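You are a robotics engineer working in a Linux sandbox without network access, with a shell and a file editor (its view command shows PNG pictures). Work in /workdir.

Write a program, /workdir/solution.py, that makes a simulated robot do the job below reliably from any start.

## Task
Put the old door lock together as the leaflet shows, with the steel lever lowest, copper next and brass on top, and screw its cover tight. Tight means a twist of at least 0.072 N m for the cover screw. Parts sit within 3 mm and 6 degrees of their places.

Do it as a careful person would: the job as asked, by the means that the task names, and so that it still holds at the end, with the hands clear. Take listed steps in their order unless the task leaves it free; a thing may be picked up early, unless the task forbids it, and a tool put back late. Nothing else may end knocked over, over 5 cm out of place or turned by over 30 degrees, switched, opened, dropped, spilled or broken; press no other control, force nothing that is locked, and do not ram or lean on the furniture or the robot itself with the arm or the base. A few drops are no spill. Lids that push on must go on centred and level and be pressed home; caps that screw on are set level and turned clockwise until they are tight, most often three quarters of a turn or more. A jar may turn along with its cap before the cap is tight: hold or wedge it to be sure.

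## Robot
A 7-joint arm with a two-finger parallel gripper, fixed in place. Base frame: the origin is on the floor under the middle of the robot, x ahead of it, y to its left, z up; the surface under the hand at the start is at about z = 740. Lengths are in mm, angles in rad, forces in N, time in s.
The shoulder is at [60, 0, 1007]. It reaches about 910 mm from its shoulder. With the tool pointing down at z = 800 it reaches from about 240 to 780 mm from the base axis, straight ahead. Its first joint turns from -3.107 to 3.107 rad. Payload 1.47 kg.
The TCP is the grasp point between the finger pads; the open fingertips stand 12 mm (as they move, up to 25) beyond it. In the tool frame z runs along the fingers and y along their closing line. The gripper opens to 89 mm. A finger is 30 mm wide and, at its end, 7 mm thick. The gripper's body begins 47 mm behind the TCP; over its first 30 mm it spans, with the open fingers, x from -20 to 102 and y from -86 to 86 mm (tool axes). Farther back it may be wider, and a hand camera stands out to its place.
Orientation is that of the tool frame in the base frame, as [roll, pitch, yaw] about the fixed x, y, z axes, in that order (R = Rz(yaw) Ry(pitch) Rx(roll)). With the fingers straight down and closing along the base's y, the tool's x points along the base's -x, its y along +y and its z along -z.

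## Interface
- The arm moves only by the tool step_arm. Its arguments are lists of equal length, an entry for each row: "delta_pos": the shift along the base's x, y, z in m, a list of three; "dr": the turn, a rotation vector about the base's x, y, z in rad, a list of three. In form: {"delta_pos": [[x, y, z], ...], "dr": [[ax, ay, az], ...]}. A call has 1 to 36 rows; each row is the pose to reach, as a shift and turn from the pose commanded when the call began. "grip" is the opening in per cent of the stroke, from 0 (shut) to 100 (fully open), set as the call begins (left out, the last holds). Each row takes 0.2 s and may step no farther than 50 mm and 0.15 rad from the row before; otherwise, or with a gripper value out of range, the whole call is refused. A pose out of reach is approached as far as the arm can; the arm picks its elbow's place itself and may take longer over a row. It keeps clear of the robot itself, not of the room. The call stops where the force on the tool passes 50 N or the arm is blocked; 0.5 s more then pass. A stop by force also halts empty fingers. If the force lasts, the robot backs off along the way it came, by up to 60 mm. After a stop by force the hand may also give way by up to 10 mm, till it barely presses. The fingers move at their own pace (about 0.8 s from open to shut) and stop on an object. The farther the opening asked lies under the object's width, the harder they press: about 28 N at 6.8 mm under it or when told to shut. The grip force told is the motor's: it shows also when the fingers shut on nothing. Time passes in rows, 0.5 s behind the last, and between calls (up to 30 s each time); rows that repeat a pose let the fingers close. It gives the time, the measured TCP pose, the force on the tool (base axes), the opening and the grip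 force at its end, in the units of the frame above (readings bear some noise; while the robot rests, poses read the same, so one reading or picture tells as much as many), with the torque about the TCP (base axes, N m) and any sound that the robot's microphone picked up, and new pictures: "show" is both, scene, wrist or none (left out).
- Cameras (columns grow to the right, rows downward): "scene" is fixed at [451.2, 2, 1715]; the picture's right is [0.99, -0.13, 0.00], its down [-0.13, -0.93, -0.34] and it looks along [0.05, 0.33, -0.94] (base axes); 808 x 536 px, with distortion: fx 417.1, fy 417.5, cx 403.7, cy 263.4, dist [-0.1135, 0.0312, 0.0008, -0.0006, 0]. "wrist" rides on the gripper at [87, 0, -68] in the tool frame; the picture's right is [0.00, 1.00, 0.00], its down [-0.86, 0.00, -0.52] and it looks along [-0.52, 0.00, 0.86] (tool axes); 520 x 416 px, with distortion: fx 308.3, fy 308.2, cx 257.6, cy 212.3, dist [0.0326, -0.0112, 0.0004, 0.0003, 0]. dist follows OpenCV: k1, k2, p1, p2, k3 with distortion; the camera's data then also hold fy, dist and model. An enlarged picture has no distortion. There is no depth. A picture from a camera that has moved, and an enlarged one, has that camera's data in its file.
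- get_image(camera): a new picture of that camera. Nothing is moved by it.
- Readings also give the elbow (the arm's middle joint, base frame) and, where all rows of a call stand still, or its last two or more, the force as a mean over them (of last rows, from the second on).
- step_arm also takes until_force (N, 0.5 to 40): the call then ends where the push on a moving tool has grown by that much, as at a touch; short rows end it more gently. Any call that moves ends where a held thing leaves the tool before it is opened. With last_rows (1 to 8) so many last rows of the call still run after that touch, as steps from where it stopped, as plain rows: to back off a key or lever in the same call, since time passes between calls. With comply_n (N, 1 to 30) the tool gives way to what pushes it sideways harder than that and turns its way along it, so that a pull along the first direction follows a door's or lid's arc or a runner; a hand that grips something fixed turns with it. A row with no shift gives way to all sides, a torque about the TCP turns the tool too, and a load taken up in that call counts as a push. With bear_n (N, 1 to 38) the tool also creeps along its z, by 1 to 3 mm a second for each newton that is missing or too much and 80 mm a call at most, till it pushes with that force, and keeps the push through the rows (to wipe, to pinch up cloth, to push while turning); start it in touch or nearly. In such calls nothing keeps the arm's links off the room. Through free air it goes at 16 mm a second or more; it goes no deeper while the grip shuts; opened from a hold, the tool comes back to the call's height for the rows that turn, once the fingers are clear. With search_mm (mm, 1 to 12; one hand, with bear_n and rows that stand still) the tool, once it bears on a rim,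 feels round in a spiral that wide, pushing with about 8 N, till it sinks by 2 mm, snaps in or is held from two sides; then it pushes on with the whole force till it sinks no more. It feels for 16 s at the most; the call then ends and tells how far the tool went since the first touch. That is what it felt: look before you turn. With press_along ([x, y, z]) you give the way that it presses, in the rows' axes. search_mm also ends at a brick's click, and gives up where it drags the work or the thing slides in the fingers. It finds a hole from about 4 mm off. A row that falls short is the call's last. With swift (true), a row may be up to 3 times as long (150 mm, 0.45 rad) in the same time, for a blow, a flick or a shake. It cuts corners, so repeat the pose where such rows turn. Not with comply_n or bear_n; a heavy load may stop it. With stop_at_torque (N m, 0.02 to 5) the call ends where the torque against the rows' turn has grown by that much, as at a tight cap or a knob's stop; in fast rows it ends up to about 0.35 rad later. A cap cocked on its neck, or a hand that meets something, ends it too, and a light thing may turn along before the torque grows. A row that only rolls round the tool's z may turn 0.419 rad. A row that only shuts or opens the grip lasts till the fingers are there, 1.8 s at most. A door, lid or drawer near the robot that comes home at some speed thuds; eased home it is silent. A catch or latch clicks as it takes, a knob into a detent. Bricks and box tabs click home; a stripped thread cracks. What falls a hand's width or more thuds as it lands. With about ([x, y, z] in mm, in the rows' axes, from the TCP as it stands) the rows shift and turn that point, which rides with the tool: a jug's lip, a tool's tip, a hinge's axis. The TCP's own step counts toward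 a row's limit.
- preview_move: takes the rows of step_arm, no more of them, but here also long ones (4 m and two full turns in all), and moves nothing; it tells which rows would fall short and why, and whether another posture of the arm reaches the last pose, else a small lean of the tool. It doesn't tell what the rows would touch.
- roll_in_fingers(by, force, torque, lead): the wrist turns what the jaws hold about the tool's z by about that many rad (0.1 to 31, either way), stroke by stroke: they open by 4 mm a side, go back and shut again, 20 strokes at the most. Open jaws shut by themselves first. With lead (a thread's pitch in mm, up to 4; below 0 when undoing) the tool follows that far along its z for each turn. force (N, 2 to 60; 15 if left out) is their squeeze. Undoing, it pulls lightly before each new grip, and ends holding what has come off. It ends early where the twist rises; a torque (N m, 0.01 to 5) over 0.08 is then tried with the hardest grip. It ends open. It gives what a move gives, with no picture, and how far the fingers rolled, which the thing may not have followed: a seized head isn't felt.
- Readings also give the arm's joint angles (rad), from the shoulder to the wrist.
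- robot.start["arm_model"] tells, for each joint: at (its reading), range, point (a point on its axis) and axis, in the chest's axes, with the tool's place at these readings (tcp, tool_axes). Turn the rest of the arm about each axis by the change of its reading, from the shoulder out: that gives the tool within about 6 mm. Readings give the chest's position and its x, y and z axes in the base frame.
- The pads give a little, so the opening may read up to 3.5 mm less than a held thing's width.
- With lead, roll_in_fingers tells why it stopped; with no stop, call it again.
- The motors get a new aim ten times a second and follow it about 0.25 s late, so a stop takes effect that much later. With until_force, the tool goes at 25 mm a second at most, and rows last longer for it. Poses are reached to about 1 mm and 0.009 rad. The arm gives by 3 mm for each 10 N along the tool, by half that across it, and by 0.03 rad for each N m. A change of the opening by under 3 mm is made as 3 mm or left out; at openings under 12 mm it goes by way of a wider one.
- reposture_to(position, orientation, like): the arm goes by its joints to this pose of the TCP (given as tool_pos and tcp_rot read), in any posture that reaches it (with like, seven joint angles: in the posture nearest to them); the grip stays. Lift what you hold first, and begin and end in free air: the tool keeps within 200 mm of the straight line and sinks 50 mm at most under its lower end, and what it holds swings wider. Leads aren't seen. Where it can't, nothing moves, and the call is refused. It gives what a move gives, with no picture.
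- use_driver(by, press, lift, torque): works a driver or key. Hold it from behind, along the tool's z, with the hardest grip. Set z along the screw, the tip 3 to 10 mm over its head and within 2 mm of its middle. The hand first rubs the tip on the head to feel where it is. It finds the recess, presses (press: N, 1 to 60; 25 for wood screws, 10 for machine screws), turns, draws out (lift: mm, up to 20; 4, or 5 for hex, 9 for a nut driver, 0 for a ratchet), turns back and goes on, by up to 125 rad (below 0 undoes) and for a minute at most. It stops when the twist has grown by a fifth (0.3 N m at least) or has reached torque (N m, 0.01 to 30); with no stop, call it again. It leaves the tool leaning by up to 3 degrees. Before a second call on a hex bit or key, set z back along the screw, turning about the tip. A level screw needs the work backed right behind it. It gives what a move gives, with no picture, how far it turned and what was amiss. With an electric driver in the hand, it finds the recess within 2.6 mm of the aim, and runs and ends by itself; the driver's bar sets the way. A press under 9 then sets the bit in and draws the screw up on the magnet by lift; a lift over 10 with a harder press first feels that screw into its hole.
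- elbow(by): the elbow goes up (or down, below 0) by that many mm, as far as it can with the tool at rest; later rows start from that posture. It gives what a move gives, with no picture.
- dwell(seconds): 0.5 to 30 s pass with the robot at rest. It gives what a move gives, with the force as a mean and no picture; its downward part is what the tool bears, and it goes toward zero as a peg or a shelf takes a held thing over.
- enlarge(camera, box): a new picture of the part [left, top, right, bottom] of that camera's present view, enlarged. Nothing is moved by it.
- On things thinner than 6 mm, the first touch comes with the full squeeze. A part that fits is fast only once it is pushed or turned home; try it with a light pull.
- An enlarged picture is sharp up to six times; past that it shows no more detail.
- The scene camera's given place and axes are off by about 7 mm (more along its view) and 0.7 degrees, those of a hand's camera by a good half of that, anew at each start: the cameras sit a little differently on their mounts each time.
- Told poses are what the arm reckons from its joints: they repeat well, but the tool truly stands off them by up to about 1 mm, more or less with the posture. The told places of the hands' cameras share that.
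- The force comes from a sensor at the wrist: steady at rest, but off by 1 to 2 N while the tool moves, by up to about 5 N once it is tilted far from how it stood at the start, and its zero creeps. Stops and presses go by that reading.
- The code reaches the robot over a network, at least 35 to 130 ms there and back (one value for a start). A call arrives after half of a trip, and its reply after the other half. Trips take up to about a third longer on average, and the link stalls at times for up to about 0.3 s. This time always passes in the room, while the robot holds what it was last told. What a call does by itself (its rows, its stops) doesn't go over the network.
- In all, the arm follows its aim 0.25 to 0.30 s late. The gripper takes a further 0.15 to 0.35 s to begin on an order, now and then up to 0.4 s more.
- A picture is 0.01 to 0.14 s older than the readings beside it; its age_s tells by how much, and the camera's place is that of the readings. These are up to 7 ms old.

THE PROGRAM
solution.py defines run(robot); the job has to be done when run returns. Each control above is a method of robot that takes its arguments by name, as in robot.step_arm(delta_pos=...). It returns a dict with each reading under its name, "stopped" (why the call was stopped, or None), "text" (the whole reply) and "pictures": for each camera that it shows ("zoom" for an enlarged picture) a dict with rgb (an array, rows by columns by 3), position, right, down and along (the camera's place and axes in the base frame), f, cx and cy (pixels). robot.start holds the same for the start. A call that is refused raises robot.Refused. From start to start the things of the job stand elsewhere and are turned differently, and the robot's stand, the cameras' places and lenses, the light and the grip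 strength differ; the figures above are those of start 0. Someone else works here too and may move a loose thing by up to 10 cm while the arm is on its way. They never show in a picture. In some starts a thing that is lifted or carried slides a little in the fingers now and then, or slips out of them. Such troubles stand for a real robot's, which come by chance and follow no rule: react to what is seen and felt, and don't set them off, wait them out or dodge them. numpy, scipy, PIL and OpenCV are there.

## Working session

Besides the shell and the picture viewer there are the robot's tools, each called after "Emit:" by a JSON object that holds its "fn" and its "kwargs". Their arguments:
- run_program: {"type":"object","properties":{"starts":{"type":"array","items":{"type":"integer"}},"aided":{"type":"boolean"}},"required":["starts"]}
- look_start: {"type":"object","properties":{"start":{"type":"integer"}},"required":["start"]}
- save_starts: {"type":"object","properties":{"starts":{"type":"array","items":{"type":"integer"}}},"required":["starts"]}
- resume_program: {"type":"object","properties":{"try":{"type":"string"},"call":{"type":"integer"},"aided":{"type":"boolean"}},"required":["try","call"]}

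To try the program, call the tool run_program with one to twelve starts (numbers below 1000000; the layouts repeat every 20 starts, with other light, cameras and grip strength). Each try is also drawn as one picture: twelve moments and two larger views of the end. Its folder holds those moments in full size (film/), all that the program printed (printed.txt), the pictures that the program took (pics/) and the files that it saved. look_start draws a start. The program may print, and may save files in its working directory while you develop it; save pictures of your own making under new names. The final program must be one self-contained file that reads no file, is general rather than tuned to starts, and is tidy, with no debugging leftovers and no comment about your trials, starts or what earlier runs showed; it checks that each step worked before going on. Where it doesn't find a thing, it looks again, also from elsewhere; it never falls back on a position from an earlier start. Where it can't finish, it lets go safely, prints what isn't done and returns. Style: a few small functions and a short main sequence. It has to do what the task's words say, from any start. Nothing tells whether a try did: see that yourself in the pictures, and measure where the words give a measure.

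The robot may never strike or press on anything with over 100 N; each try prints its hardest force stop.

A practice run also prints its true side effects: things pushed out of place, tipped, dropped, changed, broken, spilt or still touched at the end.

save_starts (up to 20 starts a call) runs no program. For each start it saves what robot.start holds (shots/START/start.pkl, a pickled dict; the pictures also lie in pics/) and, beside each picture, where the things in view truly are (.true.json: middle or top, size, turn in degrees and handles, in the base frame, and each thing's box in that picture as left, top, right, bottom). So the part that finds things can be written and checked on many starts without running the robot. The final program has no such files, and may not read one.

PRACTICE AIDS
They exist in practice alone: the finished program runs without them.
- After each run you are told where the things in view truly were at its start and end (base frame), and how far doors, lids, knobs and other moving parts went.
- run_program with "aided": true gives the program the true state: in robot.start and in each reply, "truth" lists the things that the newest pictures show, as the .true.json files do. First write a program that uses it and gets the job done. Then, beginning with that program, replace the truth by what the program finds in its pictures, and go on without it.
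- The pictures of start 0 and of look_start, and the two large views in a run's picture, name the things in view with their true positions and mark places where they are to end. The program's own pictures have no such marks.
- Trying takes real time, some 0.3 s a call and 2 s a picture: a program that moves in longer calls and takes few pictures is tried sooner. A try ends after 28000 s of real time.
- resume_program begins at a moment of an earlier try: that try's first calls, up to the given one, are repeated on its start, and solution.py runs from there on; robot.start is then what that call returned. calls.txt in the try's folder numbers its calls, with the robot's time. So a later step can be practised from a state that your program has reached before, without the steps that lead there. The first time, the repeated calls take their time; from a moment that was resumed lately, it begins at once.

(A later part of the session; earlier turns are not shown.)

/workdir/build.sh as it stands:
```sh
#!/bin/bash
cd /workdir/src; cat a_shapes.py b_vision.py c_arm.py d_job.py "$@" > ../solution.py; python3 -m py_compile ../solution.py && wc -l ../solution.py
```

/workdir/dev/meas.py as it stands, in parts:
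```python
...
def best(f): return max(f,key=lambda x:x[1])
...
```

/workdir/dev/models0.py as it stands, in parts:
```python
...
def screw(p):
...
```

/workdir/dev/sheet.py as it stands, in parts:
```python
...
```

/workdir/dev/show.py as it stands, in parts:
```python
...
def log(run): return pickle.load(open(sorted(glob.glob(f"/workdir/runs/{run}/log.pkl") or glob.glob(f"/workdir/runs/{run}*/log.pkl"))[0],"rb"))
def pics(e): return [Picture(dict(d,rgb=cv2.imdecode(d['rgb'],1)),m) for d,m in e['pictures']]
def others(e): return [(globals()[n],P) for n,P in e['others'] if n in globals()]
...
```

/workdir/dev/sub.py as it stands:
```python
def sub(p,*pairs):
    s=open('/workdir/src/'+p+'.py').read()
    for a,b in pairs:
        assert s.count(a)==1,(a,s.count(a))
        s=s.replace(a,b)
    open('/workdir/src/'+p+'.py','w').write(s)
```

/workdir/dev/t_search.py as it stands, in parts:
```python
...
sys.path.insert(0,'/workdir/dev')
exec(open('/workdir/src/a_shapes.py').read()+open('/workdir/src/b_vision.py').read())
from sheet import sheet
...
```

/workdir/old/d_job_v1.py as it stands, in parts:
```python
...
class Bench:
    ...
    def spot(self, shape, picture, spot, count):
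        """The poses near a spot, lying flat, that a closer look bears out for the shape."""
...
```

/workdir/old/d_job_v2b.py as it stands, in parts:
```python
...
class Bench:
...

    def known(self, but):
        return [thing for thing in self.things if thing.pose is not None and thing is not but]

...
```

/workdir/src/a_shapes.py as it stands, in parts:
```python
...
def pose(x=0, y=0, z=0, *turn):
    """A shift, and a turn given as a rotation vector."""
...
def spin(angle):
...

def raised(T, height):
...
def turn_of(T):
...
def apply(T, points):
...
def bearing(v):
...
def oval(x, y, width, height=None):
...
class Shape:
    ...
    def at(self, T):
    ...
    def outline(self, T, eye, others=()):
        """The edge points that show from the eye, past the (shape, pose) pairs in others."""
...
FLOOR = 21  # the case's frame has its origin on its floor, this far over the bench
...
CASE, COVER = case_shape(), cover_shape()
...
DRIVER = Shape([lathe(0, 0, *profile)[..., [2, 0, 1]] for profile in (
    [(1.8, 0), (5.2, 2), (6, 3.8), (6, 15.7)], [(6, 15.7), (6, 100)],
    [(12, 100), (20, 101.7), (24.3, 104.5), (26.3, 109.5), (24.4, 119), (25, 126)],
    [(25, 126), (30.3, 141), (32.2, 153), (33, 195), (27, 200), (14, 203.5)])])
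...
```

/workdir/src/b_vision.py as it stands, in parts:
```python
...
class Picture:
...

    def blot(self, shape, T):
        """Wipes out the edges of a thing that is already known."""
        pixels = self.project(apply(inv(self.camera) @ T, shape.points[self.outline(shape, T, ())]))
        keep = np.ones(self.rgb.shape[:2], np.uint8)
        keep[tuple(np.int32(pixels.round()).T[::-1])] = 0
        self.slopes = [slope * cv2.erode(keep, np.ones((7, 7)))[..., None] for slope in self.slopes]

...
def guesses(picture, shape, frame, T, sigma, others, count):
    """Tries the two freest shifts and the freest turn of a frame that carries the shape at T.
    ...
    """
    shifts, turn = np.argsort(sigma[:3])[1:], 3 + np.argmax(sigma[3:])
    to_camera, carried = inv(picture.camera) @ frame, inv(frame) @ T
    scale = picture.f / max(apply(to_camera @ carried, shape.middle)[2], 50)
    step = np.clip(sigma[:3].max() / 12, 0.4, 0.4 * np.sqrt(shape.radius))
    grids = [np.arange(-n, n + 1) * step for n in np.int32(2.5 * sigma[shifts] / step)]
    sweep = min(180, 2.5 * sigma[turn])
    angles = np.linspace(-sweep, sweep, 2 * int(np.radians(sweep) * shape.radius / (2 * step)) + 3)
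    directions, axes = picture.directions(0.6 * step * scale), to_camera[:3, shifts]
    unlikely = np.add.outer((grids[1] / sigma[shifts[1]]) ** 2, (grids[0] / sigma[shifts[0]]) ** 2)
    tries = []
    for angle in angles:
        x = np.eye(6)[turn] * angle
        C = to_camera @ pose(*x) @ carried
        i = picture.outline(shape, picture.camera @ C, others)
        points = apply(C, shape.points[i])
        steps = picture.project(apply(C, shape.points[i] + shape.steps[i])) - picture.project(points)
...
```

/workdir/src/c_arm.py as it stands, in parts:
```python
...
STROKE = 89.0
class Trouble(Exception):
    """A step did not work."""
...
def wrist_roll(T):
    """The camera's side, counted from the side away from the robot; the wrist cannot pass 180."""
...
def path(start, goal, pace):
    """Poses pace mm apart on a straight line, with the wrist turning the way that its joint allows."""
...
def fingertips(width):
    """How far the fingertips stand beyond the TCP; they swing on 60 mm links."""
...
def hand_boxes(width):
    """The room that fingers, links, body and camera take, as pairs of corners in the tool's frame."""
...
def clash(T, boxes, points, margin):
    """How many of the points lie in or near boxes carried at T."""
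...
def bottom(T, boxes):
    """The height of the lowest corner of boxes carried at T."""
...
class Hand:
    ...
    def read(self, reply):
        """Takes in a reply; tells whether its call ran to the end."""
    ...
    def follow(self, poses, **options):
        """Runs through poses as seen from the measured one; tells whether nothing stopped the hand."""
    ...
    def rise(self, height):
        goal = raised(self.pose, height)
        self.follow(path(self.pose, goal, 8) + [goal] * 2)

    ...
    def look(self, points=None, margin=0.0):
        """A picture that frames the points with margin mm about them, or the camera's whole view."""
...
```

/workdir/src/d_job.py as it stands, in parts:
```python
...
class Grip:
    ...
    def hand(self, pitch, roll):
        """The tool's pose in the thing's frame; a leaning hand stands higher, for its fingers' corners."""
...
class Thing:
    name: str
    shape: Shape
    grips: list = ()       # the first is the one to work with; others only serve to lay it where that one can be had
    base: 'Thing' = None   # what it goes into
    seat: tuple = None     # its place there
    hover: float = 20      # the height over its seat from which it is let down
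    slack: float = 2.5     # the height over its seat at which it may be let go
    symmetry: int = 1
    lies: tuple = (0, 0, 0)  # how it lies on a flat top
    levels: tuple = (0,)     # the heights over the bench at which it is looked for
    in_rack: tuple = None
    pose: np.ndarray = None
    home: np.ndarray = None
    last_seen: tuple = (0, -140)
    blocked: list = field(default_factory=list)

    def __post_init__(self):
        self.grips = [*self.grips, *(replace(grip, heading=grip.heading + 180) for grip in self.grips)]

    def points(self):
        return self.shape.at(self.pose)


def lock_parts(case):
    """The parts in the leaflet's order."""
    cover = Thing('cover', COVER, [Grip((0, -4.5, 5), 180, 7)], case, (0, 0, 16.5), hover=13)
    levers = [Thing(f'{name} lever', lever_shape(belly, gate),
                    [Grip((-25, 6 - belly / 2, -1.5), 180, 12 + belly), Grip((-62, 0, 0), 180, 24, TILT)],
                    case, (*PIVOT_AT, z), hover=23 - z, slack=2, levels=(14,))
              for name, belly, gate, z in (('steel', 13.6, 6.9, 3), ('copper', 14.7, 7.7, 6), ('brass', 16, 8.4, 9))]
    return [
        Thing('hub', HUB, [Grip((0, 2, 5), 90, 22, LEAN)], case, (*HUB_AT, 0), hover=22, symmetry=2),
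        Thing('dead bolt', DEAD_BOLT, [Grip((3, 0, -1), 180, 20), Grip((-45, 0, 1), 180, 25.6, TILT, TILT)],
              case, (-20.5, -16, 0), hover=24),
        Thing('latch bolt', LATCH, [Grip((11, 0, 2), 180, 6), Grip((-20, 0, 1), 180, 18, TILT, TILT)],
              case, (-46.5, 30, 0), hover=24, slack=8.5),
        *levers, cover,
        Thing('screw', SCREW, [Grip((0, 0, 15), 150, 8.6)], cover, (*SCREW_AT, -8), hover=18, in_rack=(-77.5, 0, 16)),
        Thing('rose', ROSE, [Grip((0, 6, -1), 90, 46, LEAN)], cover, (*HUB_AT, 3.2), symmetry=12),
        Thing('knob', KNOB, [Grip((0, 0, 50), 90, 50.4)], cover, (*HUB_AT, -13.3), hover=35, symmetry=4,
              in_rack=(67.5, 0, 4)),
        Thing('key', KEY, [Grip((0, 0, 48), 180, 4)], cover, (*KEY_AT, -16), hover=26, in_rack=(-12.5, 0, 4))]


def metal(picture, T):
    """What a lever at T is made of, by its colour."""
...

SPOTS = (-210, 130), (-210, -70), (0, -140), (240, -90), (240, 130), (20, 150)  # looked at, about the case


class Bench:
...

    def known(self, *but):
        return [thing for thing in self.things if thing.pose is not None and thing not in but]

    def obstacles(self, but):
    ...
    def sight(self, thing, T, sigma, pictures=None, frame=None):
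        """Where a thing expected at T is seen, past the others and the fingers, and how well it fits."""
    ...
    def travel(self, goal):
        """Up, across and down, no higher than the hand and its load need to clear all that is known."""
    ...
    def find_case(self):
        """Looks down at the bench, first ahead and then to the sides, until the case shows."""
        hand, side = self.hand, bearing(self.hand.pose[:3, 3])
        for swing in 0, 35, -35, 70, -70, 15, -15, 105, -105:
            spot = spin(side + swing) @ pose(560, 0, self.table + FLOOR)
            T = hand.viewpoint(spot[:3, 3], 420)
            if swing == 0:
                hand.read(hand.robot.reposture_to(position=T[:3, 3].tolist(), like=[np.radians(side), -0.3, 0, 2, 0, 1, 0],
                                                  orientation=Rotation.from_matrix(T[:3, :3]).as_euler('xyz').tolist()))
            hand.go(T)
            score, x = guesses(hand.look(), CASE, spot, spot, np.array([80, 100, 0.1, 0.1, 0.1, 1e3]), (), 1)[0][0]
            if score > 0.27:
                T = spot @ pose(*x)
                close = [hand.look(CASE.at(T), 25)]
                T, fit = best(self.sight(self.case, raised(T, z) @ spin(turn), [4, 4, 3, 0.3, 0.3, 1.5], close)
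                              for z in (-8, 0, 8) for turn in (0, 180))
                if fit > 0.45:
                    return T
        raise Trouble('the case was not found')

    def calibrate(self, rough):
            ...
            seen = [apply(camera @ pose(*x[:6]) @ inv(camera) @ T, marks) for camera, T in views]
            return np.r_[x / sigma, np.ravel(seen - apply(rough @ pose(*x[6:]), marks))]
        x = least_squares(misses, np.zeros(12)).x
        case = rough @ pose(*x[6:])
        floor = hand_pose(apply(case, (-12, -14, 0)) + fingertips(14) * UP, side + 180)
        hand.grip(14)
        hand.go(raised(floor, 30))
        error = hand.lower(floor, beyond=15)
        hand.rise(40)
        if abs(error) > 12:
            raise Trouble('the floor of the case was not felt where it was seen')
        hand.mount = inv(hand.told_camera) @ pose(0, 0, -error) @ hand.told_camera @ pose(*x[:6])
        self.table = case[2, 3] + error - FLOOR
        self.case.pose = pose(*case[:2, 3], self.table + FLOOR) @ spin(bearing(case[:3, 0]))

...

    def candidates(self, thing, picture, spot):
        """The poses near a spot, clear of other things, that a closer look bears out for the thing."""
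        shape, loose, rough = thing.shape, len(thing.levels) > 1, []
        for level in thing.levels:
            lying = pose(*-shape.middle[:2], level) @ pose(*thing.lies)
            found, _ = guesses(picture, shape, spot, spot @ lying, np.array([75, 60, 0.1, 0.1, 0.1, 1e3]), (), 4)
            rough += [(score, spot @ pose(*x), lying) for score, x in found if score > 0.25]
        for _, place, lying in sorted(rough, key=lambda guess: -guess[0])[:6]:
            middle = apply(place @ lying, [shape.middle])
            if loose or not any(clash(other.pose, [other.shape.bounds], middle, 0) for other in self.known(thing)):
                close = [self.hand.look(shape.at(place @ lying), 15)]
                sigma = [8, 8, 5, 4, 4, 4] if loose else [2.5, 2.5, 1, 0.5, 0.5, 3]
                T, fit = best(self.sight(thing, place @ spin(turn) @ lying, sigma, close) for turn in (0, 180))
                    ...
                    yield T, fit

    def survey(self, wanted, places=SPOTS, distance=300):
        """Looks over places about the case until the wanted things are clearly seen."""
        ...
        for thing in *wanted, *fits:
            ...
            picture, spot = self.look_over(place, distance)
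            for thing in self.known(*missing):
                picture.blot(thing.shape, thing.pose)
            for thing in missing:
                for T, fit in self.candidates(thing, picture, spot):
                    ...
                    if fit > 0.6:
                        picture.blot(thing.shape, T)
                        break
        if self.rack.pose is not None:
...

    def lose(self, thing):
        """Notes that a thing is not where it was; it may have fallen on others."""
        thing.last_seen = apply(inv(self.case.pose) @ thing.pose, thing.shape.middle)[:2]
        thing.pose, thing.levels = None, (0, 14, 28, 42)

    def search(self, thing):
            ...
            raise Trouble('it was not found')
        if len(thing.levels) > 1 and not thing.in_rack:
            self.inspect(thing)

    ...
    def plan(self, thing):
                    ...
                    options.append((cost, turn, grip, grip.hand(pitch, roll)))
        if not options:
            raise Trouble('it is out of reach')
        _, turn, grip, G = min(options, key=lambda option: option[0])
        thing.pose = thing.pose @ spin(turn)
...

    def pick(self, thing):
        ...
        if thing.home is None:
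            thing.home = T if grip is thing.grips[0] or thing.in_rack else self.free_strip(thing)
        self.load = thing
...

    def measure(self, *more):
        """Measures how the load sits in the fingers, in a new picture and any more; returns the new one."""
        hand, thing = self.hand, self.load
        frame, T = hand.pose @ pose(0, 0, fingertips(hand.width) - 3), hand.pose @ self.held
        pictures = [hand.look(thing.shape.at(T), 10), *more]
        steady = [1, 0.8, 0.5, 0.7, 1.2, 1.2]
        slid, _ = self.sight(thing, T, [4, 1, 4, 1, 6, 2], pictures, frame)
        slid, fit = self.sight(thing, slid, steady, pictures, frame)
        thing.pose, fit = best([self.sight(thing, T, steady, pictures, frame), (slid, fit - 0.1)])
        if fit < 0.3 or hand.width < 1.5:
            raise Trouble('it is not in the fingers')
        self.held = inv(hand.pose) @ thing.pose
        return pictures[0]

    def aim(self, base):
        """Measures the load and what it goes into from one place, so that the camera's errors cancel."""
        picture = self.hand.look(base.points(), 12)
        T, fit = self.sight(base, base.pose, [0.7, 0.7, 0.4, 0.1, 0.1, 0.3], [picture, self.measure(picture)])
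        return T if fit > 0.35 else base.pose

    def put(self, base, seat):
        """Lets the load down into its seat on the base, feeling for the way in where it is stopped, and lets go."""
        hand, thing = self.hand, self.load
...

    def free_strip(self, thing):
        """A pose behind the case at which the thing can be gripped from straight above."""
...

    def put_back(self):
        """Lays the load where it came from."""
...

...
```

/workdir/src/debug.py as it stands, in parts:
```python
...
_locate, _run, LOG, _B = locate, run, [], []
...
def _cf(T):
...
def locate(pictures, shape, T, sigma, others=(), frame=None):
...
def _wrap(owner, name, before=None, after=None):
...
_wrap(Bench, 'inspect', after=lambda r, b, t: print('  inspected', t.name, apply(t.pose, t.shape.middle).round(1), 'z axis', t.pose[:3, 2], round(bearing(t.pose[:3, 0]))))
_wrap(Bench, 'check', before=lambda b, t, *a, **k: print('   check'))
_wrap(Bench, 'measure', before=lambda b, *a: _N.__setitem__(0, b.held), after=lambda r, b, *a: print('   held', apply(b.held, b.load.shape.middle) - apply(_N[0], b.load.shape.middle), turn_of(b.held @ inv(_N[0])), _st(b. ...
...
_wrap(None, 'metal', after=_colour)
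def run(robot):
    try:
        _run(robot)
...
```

```bash
cd /workdir; cat > dev/dog.py <<'EOF'
import sys,glob,json,re,time
sys.path.insert(0,'/workdir/dev')
exec(''.join(open(f'/workdir/src/{f}.py').read() for f in ('a_shapes','b_vision','c_arm','d_job')))
K=[0,1]
def directions(self, blur):
    gx, gy = self.slopes
    strength = (gx * gx + gy * gy).sum(2) + self.grain ** 2
    cos, sin = (cv2.GaussianBlur(c, (0, 0), blur) - K[0]*cv2.GaussianBlur(c, (0, 0), K[1]*blur) for c in ((gy * gy - gx * gx).sum(2)/strength, (-2 * gx * gy).sum(2)/strength))
    return [np.float32(cos * np.cos(a) + sin * np.sin(a)) for a in np.arange(12) * np.pi / 6]
Picture.directions=directions
VAR=[(0,1),(0.6,3),(1,3),(1,5)]
def load(d):
    txt=open(d+'/printed.txt').read()
    v=list(map(float,re.findall(r'-?\d+\.?\d*',[l for l in txt.split('\n') if l.startswith('calibrated')][0])))
    P=[]
    for f in sorted(glob.glob(d+'/pics/*zoom.json'),key=lambda f:int(f.split('/')[-1].split('_')[0])):
        j=json.load(open(f))
        if j['f']<330 and 950<j['position'][2]<1080 and j['along'][2]<-.97: P.append(dict(j,rgb=cv2.imread(f[:-4]+'png')[:,:,::-1].copy()))
    return v,P
def test(t,pic,v,c,level):
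    case=pose(*v[:3])@spin(v[3]); spot=pose(*pic.camera[:2,3],v[2]-FLOOR)@spin(v[3])
    lying=pose(*-t.shape.middle[:2],level)@pose(*t.lies); r=[]
    pic.blot(CASE,case)
    for K[:] in VAR:
        G=guesses(pic,t.shape,spot,spot@lying,np.array([75,60,.1,.1,.1,1e3]),(),8)[0]
        hit=[i for i,(sc,x) in enumerate(G) if norm((spot@pose(*x))[:2,3]-c[:2])<12]
        false=max([sc for i,(sc,x) in enumerate(G) if i not in hit]+[0])
        r.append(f'{hit[0]}:{G[hit[0]][0]:.2f}/{false:.2f}' if hit else f'-:    /{false:.2f}')
    return '  '.join(r)
parts=lock_parts(None); drv=Thing('screwdriver',DRIVER,lies=(0, 0, 7.5, 0, -2.7, 0))
if sys.argv[1]=='lost':
    for run,t,c,lv in ('018_start35',parts[3],(406,357),28),('018_start39',parts[3],(316,427),14),('018_start39',parts[2],(381,605),0):
        v,P=load('/workdir/runs/'+run); c=np.array(c)
        for p in P[6:]:
            if norm(np.array(p['position'][:2])-c)<100: print(run,t.name,np.round(p['position']),test(t,Picture(p,pose(*v[4:10])),v,c,lv),flush=True)
else:
  for s in map(int,sys.argv[1].split(',')):
    v,P=load(f'/workdir/runs/015_start{s}'); mount=pose(*v[4:10])
    truth={t['name']:t for t in json.load(open(f'/workdir/shots/{s}/pics/000_scene.true.json'))['things']}
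    names={'hub':'spindle hub','cover':'lock cover','rose':'knob rose','screwdriver':'cross screwdriver'}
    for t in [*parts,drv]:
        n=names.get(t.name,t.name)
        if t.in_rack or n not in truth or t.name in('copper lever','brass lever','steel lever'): continue
        c=np.array(truth[n]['centre'])
        k=min(range(min(6,len(P))),key=lambda k:norm(np.array(P[k]['position'])[:2]-c[:2]))
        print(s,f'{t.name:12}',test(t,Picture(P[k],mount),v,c,t.levels[0]),flush=True)
EOF
export OMP_NUM_THREADS=1; (python3 dev/dog.py lost > /tmp/l.txt; python3 dev/dog.py 9,12 >> /tmp/l.txt) & python3 dev/dog.py 3,1,6; wait; cat /tmp/l.txt
```

```text
3 hub          0:0.44/0.29  0:0.32/0.00  0:0.23/0.00  0:0.34/0.00
3 dead bolt    0:0.30/0.25  0:0.19/0.14  0:0.13/0.08  0:0.19/0.12
3 latch bolt   0:0.34/0.26  0:0.23/0.14  0:0.16/0.10  0:0.23/0.13
3 cover        0:0.39/0.18  0:0.29/0.14  0:0.22/0.11  0:0.29/0.14
3 rose         0:0.70/0.00  0:0.41/0.00  0:0.23/0.00  0:0.39/0.00
3 screwdriver  0:0.48/0.24  0:0.33/0.21  0:0.23/0.13  0:0.33/0.19
1 hub          0:0.33/0.30  0:0.23/0.18  0:0.16/0.11  0:0.24/0.18
1 dead bolt    0:0.52/0.32  0:0.36/0.21  0:0.26/0.15  0:0.36/0.21
1 latch bolt   0:0.36/0.27  0:0.23/0.16  0:0.14/0.09  0:0.22/0.15
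1 cover        0:0.46/0.18  0:0.32/0.13  0:0.24/0.09  0:0.33/0.12
1 rose         0:0.73/0.00  0:0.41/0.00  0:0.19/0.00  0:0.35/0.00
1 screwdriver  0:0.51/0.40  0:0.34/0.24  0:0.22/0.16  0:0.32/0.22
6 hub          0:0.39/0.33  0:0.28/0.22  0:0.21/0.15  0:0.30/0.24
6 dead bolt    0:0.43/0.27  0:0.29/0.18  0:0.19/0.12  0:0.27/0.18
6 latch bolt   0:0.51/0.25  0:0.37/0.16  0:0.27/0.13  0:0.37/0.17
6 cover        0:0.36/0.18  0:0.25/0.13  0:0.18/0.10  0:0.25/0.14
6 rose         0:0.78/0.00  0:0.48/0.00  0:0.28/0.00  0:0.44/0.00
6 screwdriver  0:0.48/0.32  0:0.32/0.23  0:0.21/0.14  0:0.32/0.22
018_start35 steel lever [ 418.  364. 1070.] 0:0.54/0.43  0:0.37/0.22  0:0.26/0.11  0:0.34/0.17
018_start39 steel lever [364. 396. 959.] 6:0.27/0.33  0:0.19/0.18  0:0.13/0.09  0:0.18/0.13
018_start39 latch bolt [369. 619. 960.] -:    /0.20  -:    /0.12  -:    /0.07  -:    /0.10
9 hub          0:0.45/0.31  0:0.32/0.00  0:0.23/0.00  0:0.34/0.00
9 dead bolt    1:0.35/0.36  0:0.22/0.21  0:0.13/0.12  0:0.20/0.18
9 latch bolt   0:0.39/0.26  0:0.25/0.15  0:0.16/0.10  0:0.25/0.15
9 cover        0:0.49/0.20  0:0.35/0.13  0:0.26/0.10  0:0.36/0.14
9 rose         0:0.76/0.00  0:0.42/0.00  0:0.20/0.00  0:0.36/0.00
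12 hub          0:0.40/0.33  0:0.28/0.20  0:0.20/0.00  0:0.30/0.00
12 dead bolt    1:0.37/0.38  0:0.25/0.23  0:0.16/0.13  0:0.23/0.19
12 latch bolt   0:0.39/0.32  0:0.27/0.19  0:0.19/0.11  0:0.27/0.19
12 cover        0:0.39/0.17  0:0.28/0.12  0:0.20/0.10  0:0.28/0.13
12 rose         -:    /0.24  -:    /0.13  -:    /0.08  -:    /0.11
```

```bash
cd /workdir; cat > /tmp/e.py <<'EOF'
import sys; sys.path.insert(0,'/workdir/dev')
from sub import sub
sub('b_vision',('''        """How clearly an edge runs through each pixel, for each of twelve directions."""''',
'''        """How clearly an edge, rather than a grain, runs through each pixel, for each of twelve directions."""'''),
('''        cos, sin = (cv2.GaussianBlur(c.sum(2) / strength, (0, 0), blur) for c in (gy * gy - gx * gx, -2 * gx * gy))
''','''        sharp = (gy * gy - gx * gx).sum(2) / strength, -2 * (gx * gy).sum(2) / strength
        cos, sin = (1.5 * (cv2.GaussianBlur(c, (0, 0), blur) - cv2.GaussianBlur(c, (0, 0), 5 * blur)) for c in sharp)
'''))
EOF
python3 /tmp/e.py; cat > dev/regress.py <<'EOF'
"""regress.py run... : all logged fits again with the present code; shows those that differ"""
import sys
sys.path.insert(0,'/workdir/dev')
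from show import *
for run in sys.argv[1:]:
    L=log(run); d=[]
    for n,e in enumerate(L):
        if e['fit']<0.3 or e['shape']=='KNOB': continue
        sh=globals()[e['shape']]
        R,f=locate(pics(e),sh,e['T'],e['sigma'],others(e),e['frame'])
        off=norm(apply(R,sh.points[::50])-apply(e['R'],sh.points[::50]),axis=1).mean(); d.append(f-e['fit'])
        if abs(f-e['fit'])>0.05: print(run,n,e['shape'],e['sigma'],round(e['fit'],2),'->',round(f,2),'off',round(off,2),flush=True)
    print(run,len(d),np.mean(d))
EOF
export OMP_NUM_THREADS=1; python3 dev/regress.py 018_start34 018_start23 > /tmp/l.txt & sed -e 's/pic.blot(CASE,case)/pass/' -e 's/^VAR=.*/VAR=[(0,1),(1,5)]/' dev/dog.py > dev/dog2.py; python3 dev/dog2.py lost; python3 dev/dog2.py 3,9 ; python3 dev/regress.py 018_start27; wait; cat /tmp/l.txt
```

```text
018_start35 steel lever [ 418.  364. 1070.] 0:0.59/0.43  0:0.35/0.17
018_start39 steel lever [364. 396. 959.] -:    /0.33  0:0.21/0.14
018_start39 latch bolt [369. 619. 960.] -:    /0.20  -:    /0.10
3 hub          0:0.44/0.29  0:0.34/0.00
3 dead bolt    1:0.30/0.30  0:0.19/0.12
3 latch bolt   0:0.34/0.26  0:0.23/0.13
3 cover        0:0.39/0.18  0:0.29/0.14
3 rose         0:0.70/0.00  0:0.39/0.00
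3 screwdriver  0:0.48/0.31  0:0.32/0.19
9 hub          0:0.45/0.31  0:0.34/0.00
9 dead bolt    1:0.35/0.36  0:0.20/0.18
9 latch bolt   0:0.39/0.26  0:0.25/0.15
9 cover        0:0.49/0.20  0:0.36/0.14
9 rose         0:0.76/0.00  0:0.36/0.00
018_start27 190 DRIVER [4, 1, 4, 1, 6, 2] 0.58 -> 0.41 off 7.89
018_start27 186 -0.00688223607316084
018_start34 2 CASE [4, 4, 3, 0.3, 0.3, 1.5] 0.63 -> 0.42 off 9.23
018_start34 7 CASE [6, 6, 3, 0.5, 0.5, 1] 0.7 -> 0.45 off 1.76
018_start34 22 CASE [6, 6, 3, 0.5, 0.5, 1] 0.31 -> 0.25 off 9.45
018_start34 176 DRIVER [4, 1, 4, 1, 6, 2] 0.73 -> 0.63 off 3.7
018_start34 190 -0.012533529149649402
018_start23 18 CASE [6, 6, 3, 0.5, 0.5, 1] 0.3 -> 0.22 off 7.66
018_start23 122 LATCH [4, 1, 4, 1, 6, 2] 0.81 -> 0.76 off 2.51
018_start23 191 -0.005215094864481647
```

```bash
cd /workdir; cat > /tmp/e.py <<'EOF'
import sys; sys.path.insert(0,'/workdir/dev')
from sub import sub
s=open('/workdir/src/b_vision.py').read()
a=s.index('    def blot('); b=s.index('    def directions(')
open('/workdir/src/b_vision.py','w').write(s[:a]+s[b:])
sub('b_vision',('''    def directions(self, blur):
        """How clearly an edge, rather than a grain, runs through each pixel, for each of twelve directions."""''',
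'''    def directions(self, blur, wide):
        """How much more clearly an edge runs through each pixel than all about it, for each of twelve directions."""'''),
('''(1.5 * (cv2.GaussianBlur(c, (0, 0), blur) - cv2.GaussianBlur(c, (0, 0), 5 * blur)) for c in sharp)''',
'''(cv2.GaussianBlur(c, (0, 0), blur) - cv2.blur(c, (int(wide) | 1,) * 2) for c in sharp)'''),
("picture.directions(0.6 * step * scale),","picture.directions(0.6 * step * scale, (25 + 3 * step) * scale),"))
EOF
python3 /tmp/e.py; python3 - <<'EOF'
s=open('/workdir/dev/dog2.py').read()
s=s.replace("Picture.directions=directions\n","").replace("VAR=[(0,1),(1,5)]","VAR=[0]").replace("for K[:] in VAR","for _ in VAR")
s=s.replace("if sys.argv[1]=='lost':","""if sys.argv[1]=='case':
    for d in sorted(glob.glob('/workdir/runs/018*')):
        f=sorted(glob.glob(d+'/pics/*zoom.json'))[0]; j=json.load(open(f)); pic=Picture(dict(j,rgb=cv2.imread(f[:-4]+'png')[:,:,::-1].copy()),np.eye(4))
        spot=spin(bearing(pic.camera[:3,3]))@pose(560,0,761)
        print(d[-7:],[(round(float(s),2),*(spot@pose(*x))[:2,3].round()) for s,x in guesses(pic,CASE,spot,spot,np.array([80,100,.1,.1,.1,1e3]),(),4)[0]],flush=True)
elif sys.argv[1]=='lost':""")
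open('/workdir/dev/dog2.py','w').write(s)
EOF
export OMP_NUM_THREADS=1; python3 dev/regress.py 018_start34 018_start27 > /tmp/l.txt & python3 dev/dog2.py lost; python3 dev/dog2.py 3,9,1 ; python3 dev/dog2.py case | sed 's/np.float64//g'; wait; cat /tmp/l.txt
```

```text
018_start35 steel lever [ 418.  364. 1070.] 0:0.39/0.23
018_start39 steel lever [364. 396. 959.] 0:0.24/0.17
018_start39 latch bolt [369. 619. 960.] -:    /0.13
3 hub          0:0.40/0.00
3 dead bolt    0:0.21/0.14
3 latch bolt   0:0.27/0.15
3 cover        0:0.30/0.14
3 rose         0:0.53/0.00
3 screwdriver  0:0.35/0.21
9 hub          0:0.40/0.00
9 dead bolt    0:0.23/0.21
9 latch bolt   0:0.30/0.18
9 cover        0:0.38/0.14
9 rose         0:0.53/0.00
1 hub          0:0.30/0.24
1 dead bolt    0:0.41/0.25
1 latch bolt   0:0.26/0.21
1 cover        0:0.34/0.13
1 rose         0:0.50/0.00
1 screwdriver  0:0.35/0.25
start22 [(0.27, (430.0), (376.0)), (0.17, (426.0), (378.0)), (0.14, (407.0), (398.0)), (0.11, (443.0), (394.0))]
start23 [(0.14, (426.0), (380.0)), (0.11, (422.0), (382.0)), (0.08, (194.0), (419.0)), (0.08, (204.0), (502.0))]
start25 [(0.18, (424.0), (380.0)), (0.17, (418.0), (380.0)), (0.14, (300.0), (498.0)), (0.12, (228.0), (518.0))]
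start26 [(0.24, (432.0), (373.0)), (0.19, (429.0), (376.0)), (0.11, (448.0), (389.0)), (0.11, (310.0), (492.0))]
start27 [(0.17, (423.0), (381.0)), (0.17, (423.0), (381.0)), (0.13, (296.0), (496.0)), (0.11, (285.0), (511.0))]
start31 [(0.07, (560.0), (57.0)), (0.07, (546.0), (135.0)), (0.07, (610.0), (101.0)), (0.07, (542.0), (140.0))]
start34 [(0.11, (516.0), (127.0)), (0.09, (516.0), (127.0)), (0.09, (546.0), (81.0)), (0.08, (532.0), (63.0))]
start35 [(0.12, (507.0), (141.0)), (0.12, (512.0), (142.0)), (0.1, (558.0), (63.0)), (0.09, (608.0), (141.0))]
start36 [(0.2, (423.0), (375.0)), (0.2, (426.0), (378.0)), (0.13, (271.0), (465.0)), (0.13, (220.0), (490.0))]
start37 [(0.19, (427.0), (383.0)), (0.19, (427.0), (383.0)), (0.11, (274.0), (470.0)), (0.11, (216.0), (428.0))]
start38 [(0.09, (575.0), (103.0)), (0.09, (536.0), (141.0)), (0.08, (532.0), (60.0)), (0.08, (594.0), (125.0))]
start39 [(0.19, (421.0), (382.0)), (0.18, (421.0), (382.0)), (0.1, (494.0), (171.0)), (0.1, (433.0), (369.0))]
018_start34 2 CASE [4, 4, 3, 0.3, 0.3, 1.5] 0.63 -> 0.54 off 0.34
018_start34 190 -0.009988932431656132
018_start27 166 SCREW [1, 1, 0.5, 0, 0.2, 1] 0.6 -> 0.67 off 0.28
018_start27 186 -0.005820228460428547
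```

```bash
cd /workdir; cat > /tmp/t.py <<'EOF'
import sys,pickle
sys.path.insert(0,'/workdir/dev')
exec(''.join(open(f'/workdir/src/{f}.py').read() for f in ('a_shapes','b_vision','c_arm','d_job')))
np.set_printoptions(precision=2,suppress=True)
L=pickle.load(open('/workdir/runs/018_start36/log.pkl','rb'))
e=L[188]; T0=e['T']; print(T0[:3,3],turn_of(T0))
g=Grip((148, 0, -13), 180, 32, (60, 55), (0, 8, -8))
O={n:globals()[n].at(P) for n,P in e['others'] if n in globals() and n!='FINGER'}
sh=np.array([60,0,1007.])
for p,r in product(g.pitches,g.rolls):
    T=T0@g.hand(p,r); b=hand_boxes(g.opening); w=apply(inv(T),sh)+[0,0,247]
    print(p,r,'bottom',round(bottom(T,b),1),'roll',round(wrist_roll(T)),'reach',round(np.hypot(norm(w[:2])-76,w[2])),{n:(clash(T,b,q,1),clash(T,b,q,6)) for n,q in O.items() if clash(T,b,q,6)})
EOF
python3 /tmp/t.py; grep calibrated runs/018_start36/printed.txt; grep -h -A1 '== pick screwdriver' runs/018*/printed.txt | grep plan | sort | uniq -c
```

```text
[250.05 356.84 747.95] [ -0.88  -2.78 -36.96]
60 0 bottom 743.2 roll 109 reach 449 {'CASE': (np.int64(24), np.int64(242)), 'COVER': (np.int64(20), np.int64(102))}
60 8 bottom 743.3 roll 105 reach 465 {'CASE': (np.int64(140), np.int64(332)), 'COVER': (np.int64(63), np.int64(105))}
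60 -8 bottom 743.3 roll 114 reach 433 {'CASE': (np.int64(3), np.int64(39)), 'COVER': (np.int64(9), np.int64(23))}
55 0 bottom 743.3 roll 109 reach 436 {'CASE': (np.int64(22), np.int64(228)), 'COVER': (np.int64(22), np.int64(102))}
55 8 bottom 743.5 roll 105 reach 455 {'CASE': (np.int64(147), np.int64(328)), 'COVER': (np.int64(72), np.int64(106))}
55 -8 bottom 743.4 roll 114 reach 418 {'CASE': (np.int64(0), np.int64(21)), 'COVER': (np.int64(5), np.int64(16))}
calibrated [426.63 378.27 761.41] -44.84 [ 4.16 -1.31 -9.48] [ 0.07 -0.56 -0.35]
     15    plan (148, 0, -10) lean [ 0. -0.  0.] roll 105 clash [0, 0]
      1    plan (148, 0, -10) lean [ 0. -0.  0.] roll 107 clash [0, 0]
      1    plan (148, 0, -13) lean [ 0. 55. -0.] roll 108 clash [0, 0]
      1    plan (148, 0, -13) lean [ 0. 55. -0.] roll 86 clash [0, 0]
      1    plan (148, 0, -13) lean [ 0. 55. -0.] roll 88 clash [0, 0]
      1    plan (148, 0, -13) lean [ 0. 55. -0.] roll 94 clash [0, 0]
      1    plan (148, 0, -13) lean [ 0. 60. -0.] roll 109 clash [0, 0]
      1    plan (148, 0, -13) lean [ 0. 60. -0.] roll 112 clash [0, 0]
      1    plan (148, 0, -13) lean [ 0. 60. -0.] roll 93 clash [0, 0]
      1    plan (148, 0, -13) lean [ 0. 60. -0.] roll 97 clash [0, 0]
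      1    plan (148, 0, -13) lean [ 5.37 55.13 -0.  ] roll 116 clash [0, 15]
      1    plan (148, 0, -13) lean [ 5.37 55.13 -0.  ] roll 97 clash [0, 24]
```

```bash
cd /workdir; cat > /tmp/e.py <<'EOF'
import sys; sys.path.insert(0,'/workdir/dev')
from sub import sub
def between(p,a,b,new):
    f=f'/workdir/src/{p}.py'; s=open(f).read(); i=s.index(a); j=s.index(b,i); open(f,'w').write(s[:i]+new+s[j:])
sub('c_arm',("        self.follow(path(self.pose, goal, 8) + [goal] * 2)","        return self.follow(path(self.pose, goal, 8) + [goal] * 2)"))
between('d_job','    def candidates(self','    def survey(self','''    def is_open(self, thing, T, picture):
        """Whether a thing at T would lie in the picture, and neither in nor under another."""
        shape, others = thing.shape, [(other.shape, other.pose) for other in self.known(thing)]
        inside = any(clash(place, [other.bounds], apply(T, [shape.middle]), 0) for other, place in others)
        shown = len(picture.outline(shape, T, others)) / len(shape.outline(T, picture.camera[:3, 3]))
        return shown > 0.7 and (thing.lost or not inside)

    def candidates(self, thing, picture, spot):
        """The poses near a spot that a closer look bears out for the thing."""
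        shape, rough = thing.shape, []
        for level in LEVELS if thing.lost else [thing.level]:
            lying = pose(*-shape.middle[:2], level) @ pose(*thing.lies)
            found, _ = guesses(picture, shape, spot, spot @ lying, np.array([75, 60, 0.1, 0.1, 0.1, 1e3]), (), 4)
            rough += [(score, spot @ pose(*x), lying) for score, x in found if score > 0.16]
        rough = [guess for guess in rough if self.is_open(thing, guess[1] @ guess[2], picture)]
        for _, place, lying in sorted(rough, key=lambda guess: -guess[0])[:6]:
            close = [self.hand.look(shape.at(place @ lying), 15)]
            sigma = [8, 8, 5, 4, 4, 4] if thing.lost else [2.5, 2.5, 1, 0.5, 0.5, 3]
            T, fit = best(self.sight(thing, place @ spin(turn) @ lying, sigma, close) for turn in (0, 180))
            if 'lever' not in thing.name or thing.name.startswith(metal(close[0], T)):
                yield T, fit

''')
between('d_job','    def measure(self','    def aim(self','''    def measure(self, *more):
        """Measures how the load sits in the fingers, in a new picture and any more; returns the new one."""
        hand, thing = self.hand, self.load
        if hand.width < 1.5:
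            raise Trouble('it is not in the fingers')
        frame = hand.pose @ pose(0, 0, fingertips(hand.width) - 3)
        pictures = [hand.look(thing.shape.at(hand.pose @ self.held), 10), *more]

        def near(T, sigma=(1, 0.8, 0.5, 0.7, 1.2, 1.2)):
            return self.sight(thing, T, sigma, pictures, frame)
        T, fit = near(hand.pose @ self.held)
        for _ in range(3):
            slid = best(near(near(T, sigma)[0]) for sigma in ([4, 1, 4, 1, 6, 2], [2, 3, 3, 6, 2, 2]))
            if slid[1] < 1.12 * fit:
                break
            T, fit = slid
        if fit > 0.35:
            self.held = inv(hand.pose) @ T
        thing.pose = hand.pose @ self.held
        return pictures[0]

''')
between('d_job','    def free_strip(self','    def put_back(self','''    def free_place(self, thing):
        """A pose with room for the thing's working grip: for the tool close by, for a part behind the case."""
        if thing is self.driver:
            places = [pose(*shift) @ thing.pose for width in (30, 60) for shift in oval(0, 0, width)[::4]]
        else:
            places = [self.case.pose @ pose(x, 110, -FLOOR) for x in sorted(range(-60, 140, 20), key=abs)]
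        grip, points = thing.grips[0], self.obstacles(thing)
        return min(places, key=lambda T: clash(T, [thing.shape.bounds], points, 16)
                   + clash(T @ grip.hand(grip.pitches[0], 0), hand_boxes(grip.opening), points, 6))

''')
sub('d_job',
("self.free_strip(thing)","self.free_place(thing)"),
('''    levels: tuple = (0,)     # the heights over the bench at which it is looked for
''','''    level: float = 0         # the height of that top over the bench
'''),
('''    last_seen: tuple = (0, -140)
''','''    lost: bool = False
    last_seen: tuple = (0, -140)
'''),
("levels=(14,))","level=14)"),
("thing.pose, thing.levels = None, (0, 14, 28, 42)","thing.pose, thing.lost = None, True"),
("if len(thing.levels) > 1 and not thing.in_rack:","if thing.lost and not thing.in_rack:"),
('''  # looked at, about the case
''','''  # looked at, about the case
LEVELS = 0, 14, 28, 42  # over the bench, at which a lost thing is looked for
'''),
('''            for thing in self.known(*missing):
                picture.blot(thing.shape, thing.pose)
''',''),
("                        picture.blot(thing.shape, T)\n",""),
('''    def known(self, *but):
        return [thing for thing in self.things if thing.pose is not None and thing not in but]''',
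'''    def known(self, but):
        return [thing for thing in self.things if thing.pose is not None and thing is not but]'''),
("if score > 0.27:","if score > 0.1:"),
('''        if not options:
''','''        if not options:
            self.lose(thing)
'''),
('''        hand.rise(40)
        self.measure()
''','''        if not hand.rise(40):
            raise Trouble(hand.reply['stopped'])
        self.measure()
'''),
("Grip((0, 0, 15), 150, 8.6)","Grip((0, 0, 13), 150, 8.6)"),
)
sub('debug',('''def run(robot):
    try:''','''import builtins
def print(*a):
    with open('debug.txt', 'a') as f: builtins.print(*a, file=f)
    if str(a[0]).startswith(('Mishap', 'Not done', 'The lock', 'Traceback', 'DROP')): builtins.print(str(a[0])[:(900 if 'Trace' in a[0] else 90)])
def run(robot):
    try:'''),("_wrap(Bench, 'check',","_wrap(Bench, 'free_place', after=lambda r, b, t: print('   free place', _cf(r)[:3, 3]))\n_wrap(Bench, 'check',"))
EOF
python3 /tmp/e.py
cat > src/drop.py <<'EOF'


# deliberate releases, to try the recovery
_rng = np.random.default_rng()
_plan = {n: _rng.uniform(0.05, 1) for n in ('hub', 'dead bolt', 'latch bolt', 'steel lever', 'copper lever', 'brass lever', 'cover', 'rose', 'screwdriver') if _rng.random() < 0.45}
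_along = Hand.run_along
def _run_along(self, poses):
    b = _B[0]
    if b.load is not None and b.load.name in _plan and len(poses) > 4:
        share = _plan.pop(b.load.name); k = max(1, int(share * len(poses) * (0.5 if b.load is b.driver else 1)))
        _along(self, poses[:k])
        T = self.pose @ b.held
        print(f'DROP {b.load.name} share {share:.2f} at {apply(_cf(T), b.load.shape.middle).round()}')
        self.follow([self.pose] * 3, grip=min(100.0, (self.width + 8) / STROKE * 100))
        self.follow([self.pose] * 3, grip=0.0)
        raise Trouble('released')
    _along(self, poses)
Hand.run_along = _run_along
def run_down(bench, screw): pass
def sweep(bench, screw):
    heading = bearing(screw.pose[:3, 3]) + 152
    bench.travel(raised(pose(*apply(screw.pose, (0, 0, 20))) @ spin(heading - 180) @ pose(0, 0, 0, 0, -90, 0) @ inv(bench.held), 16))
    return 1
EOF
./build.sh debug.py drop.py
```

```text
1135 ../solution.py
```

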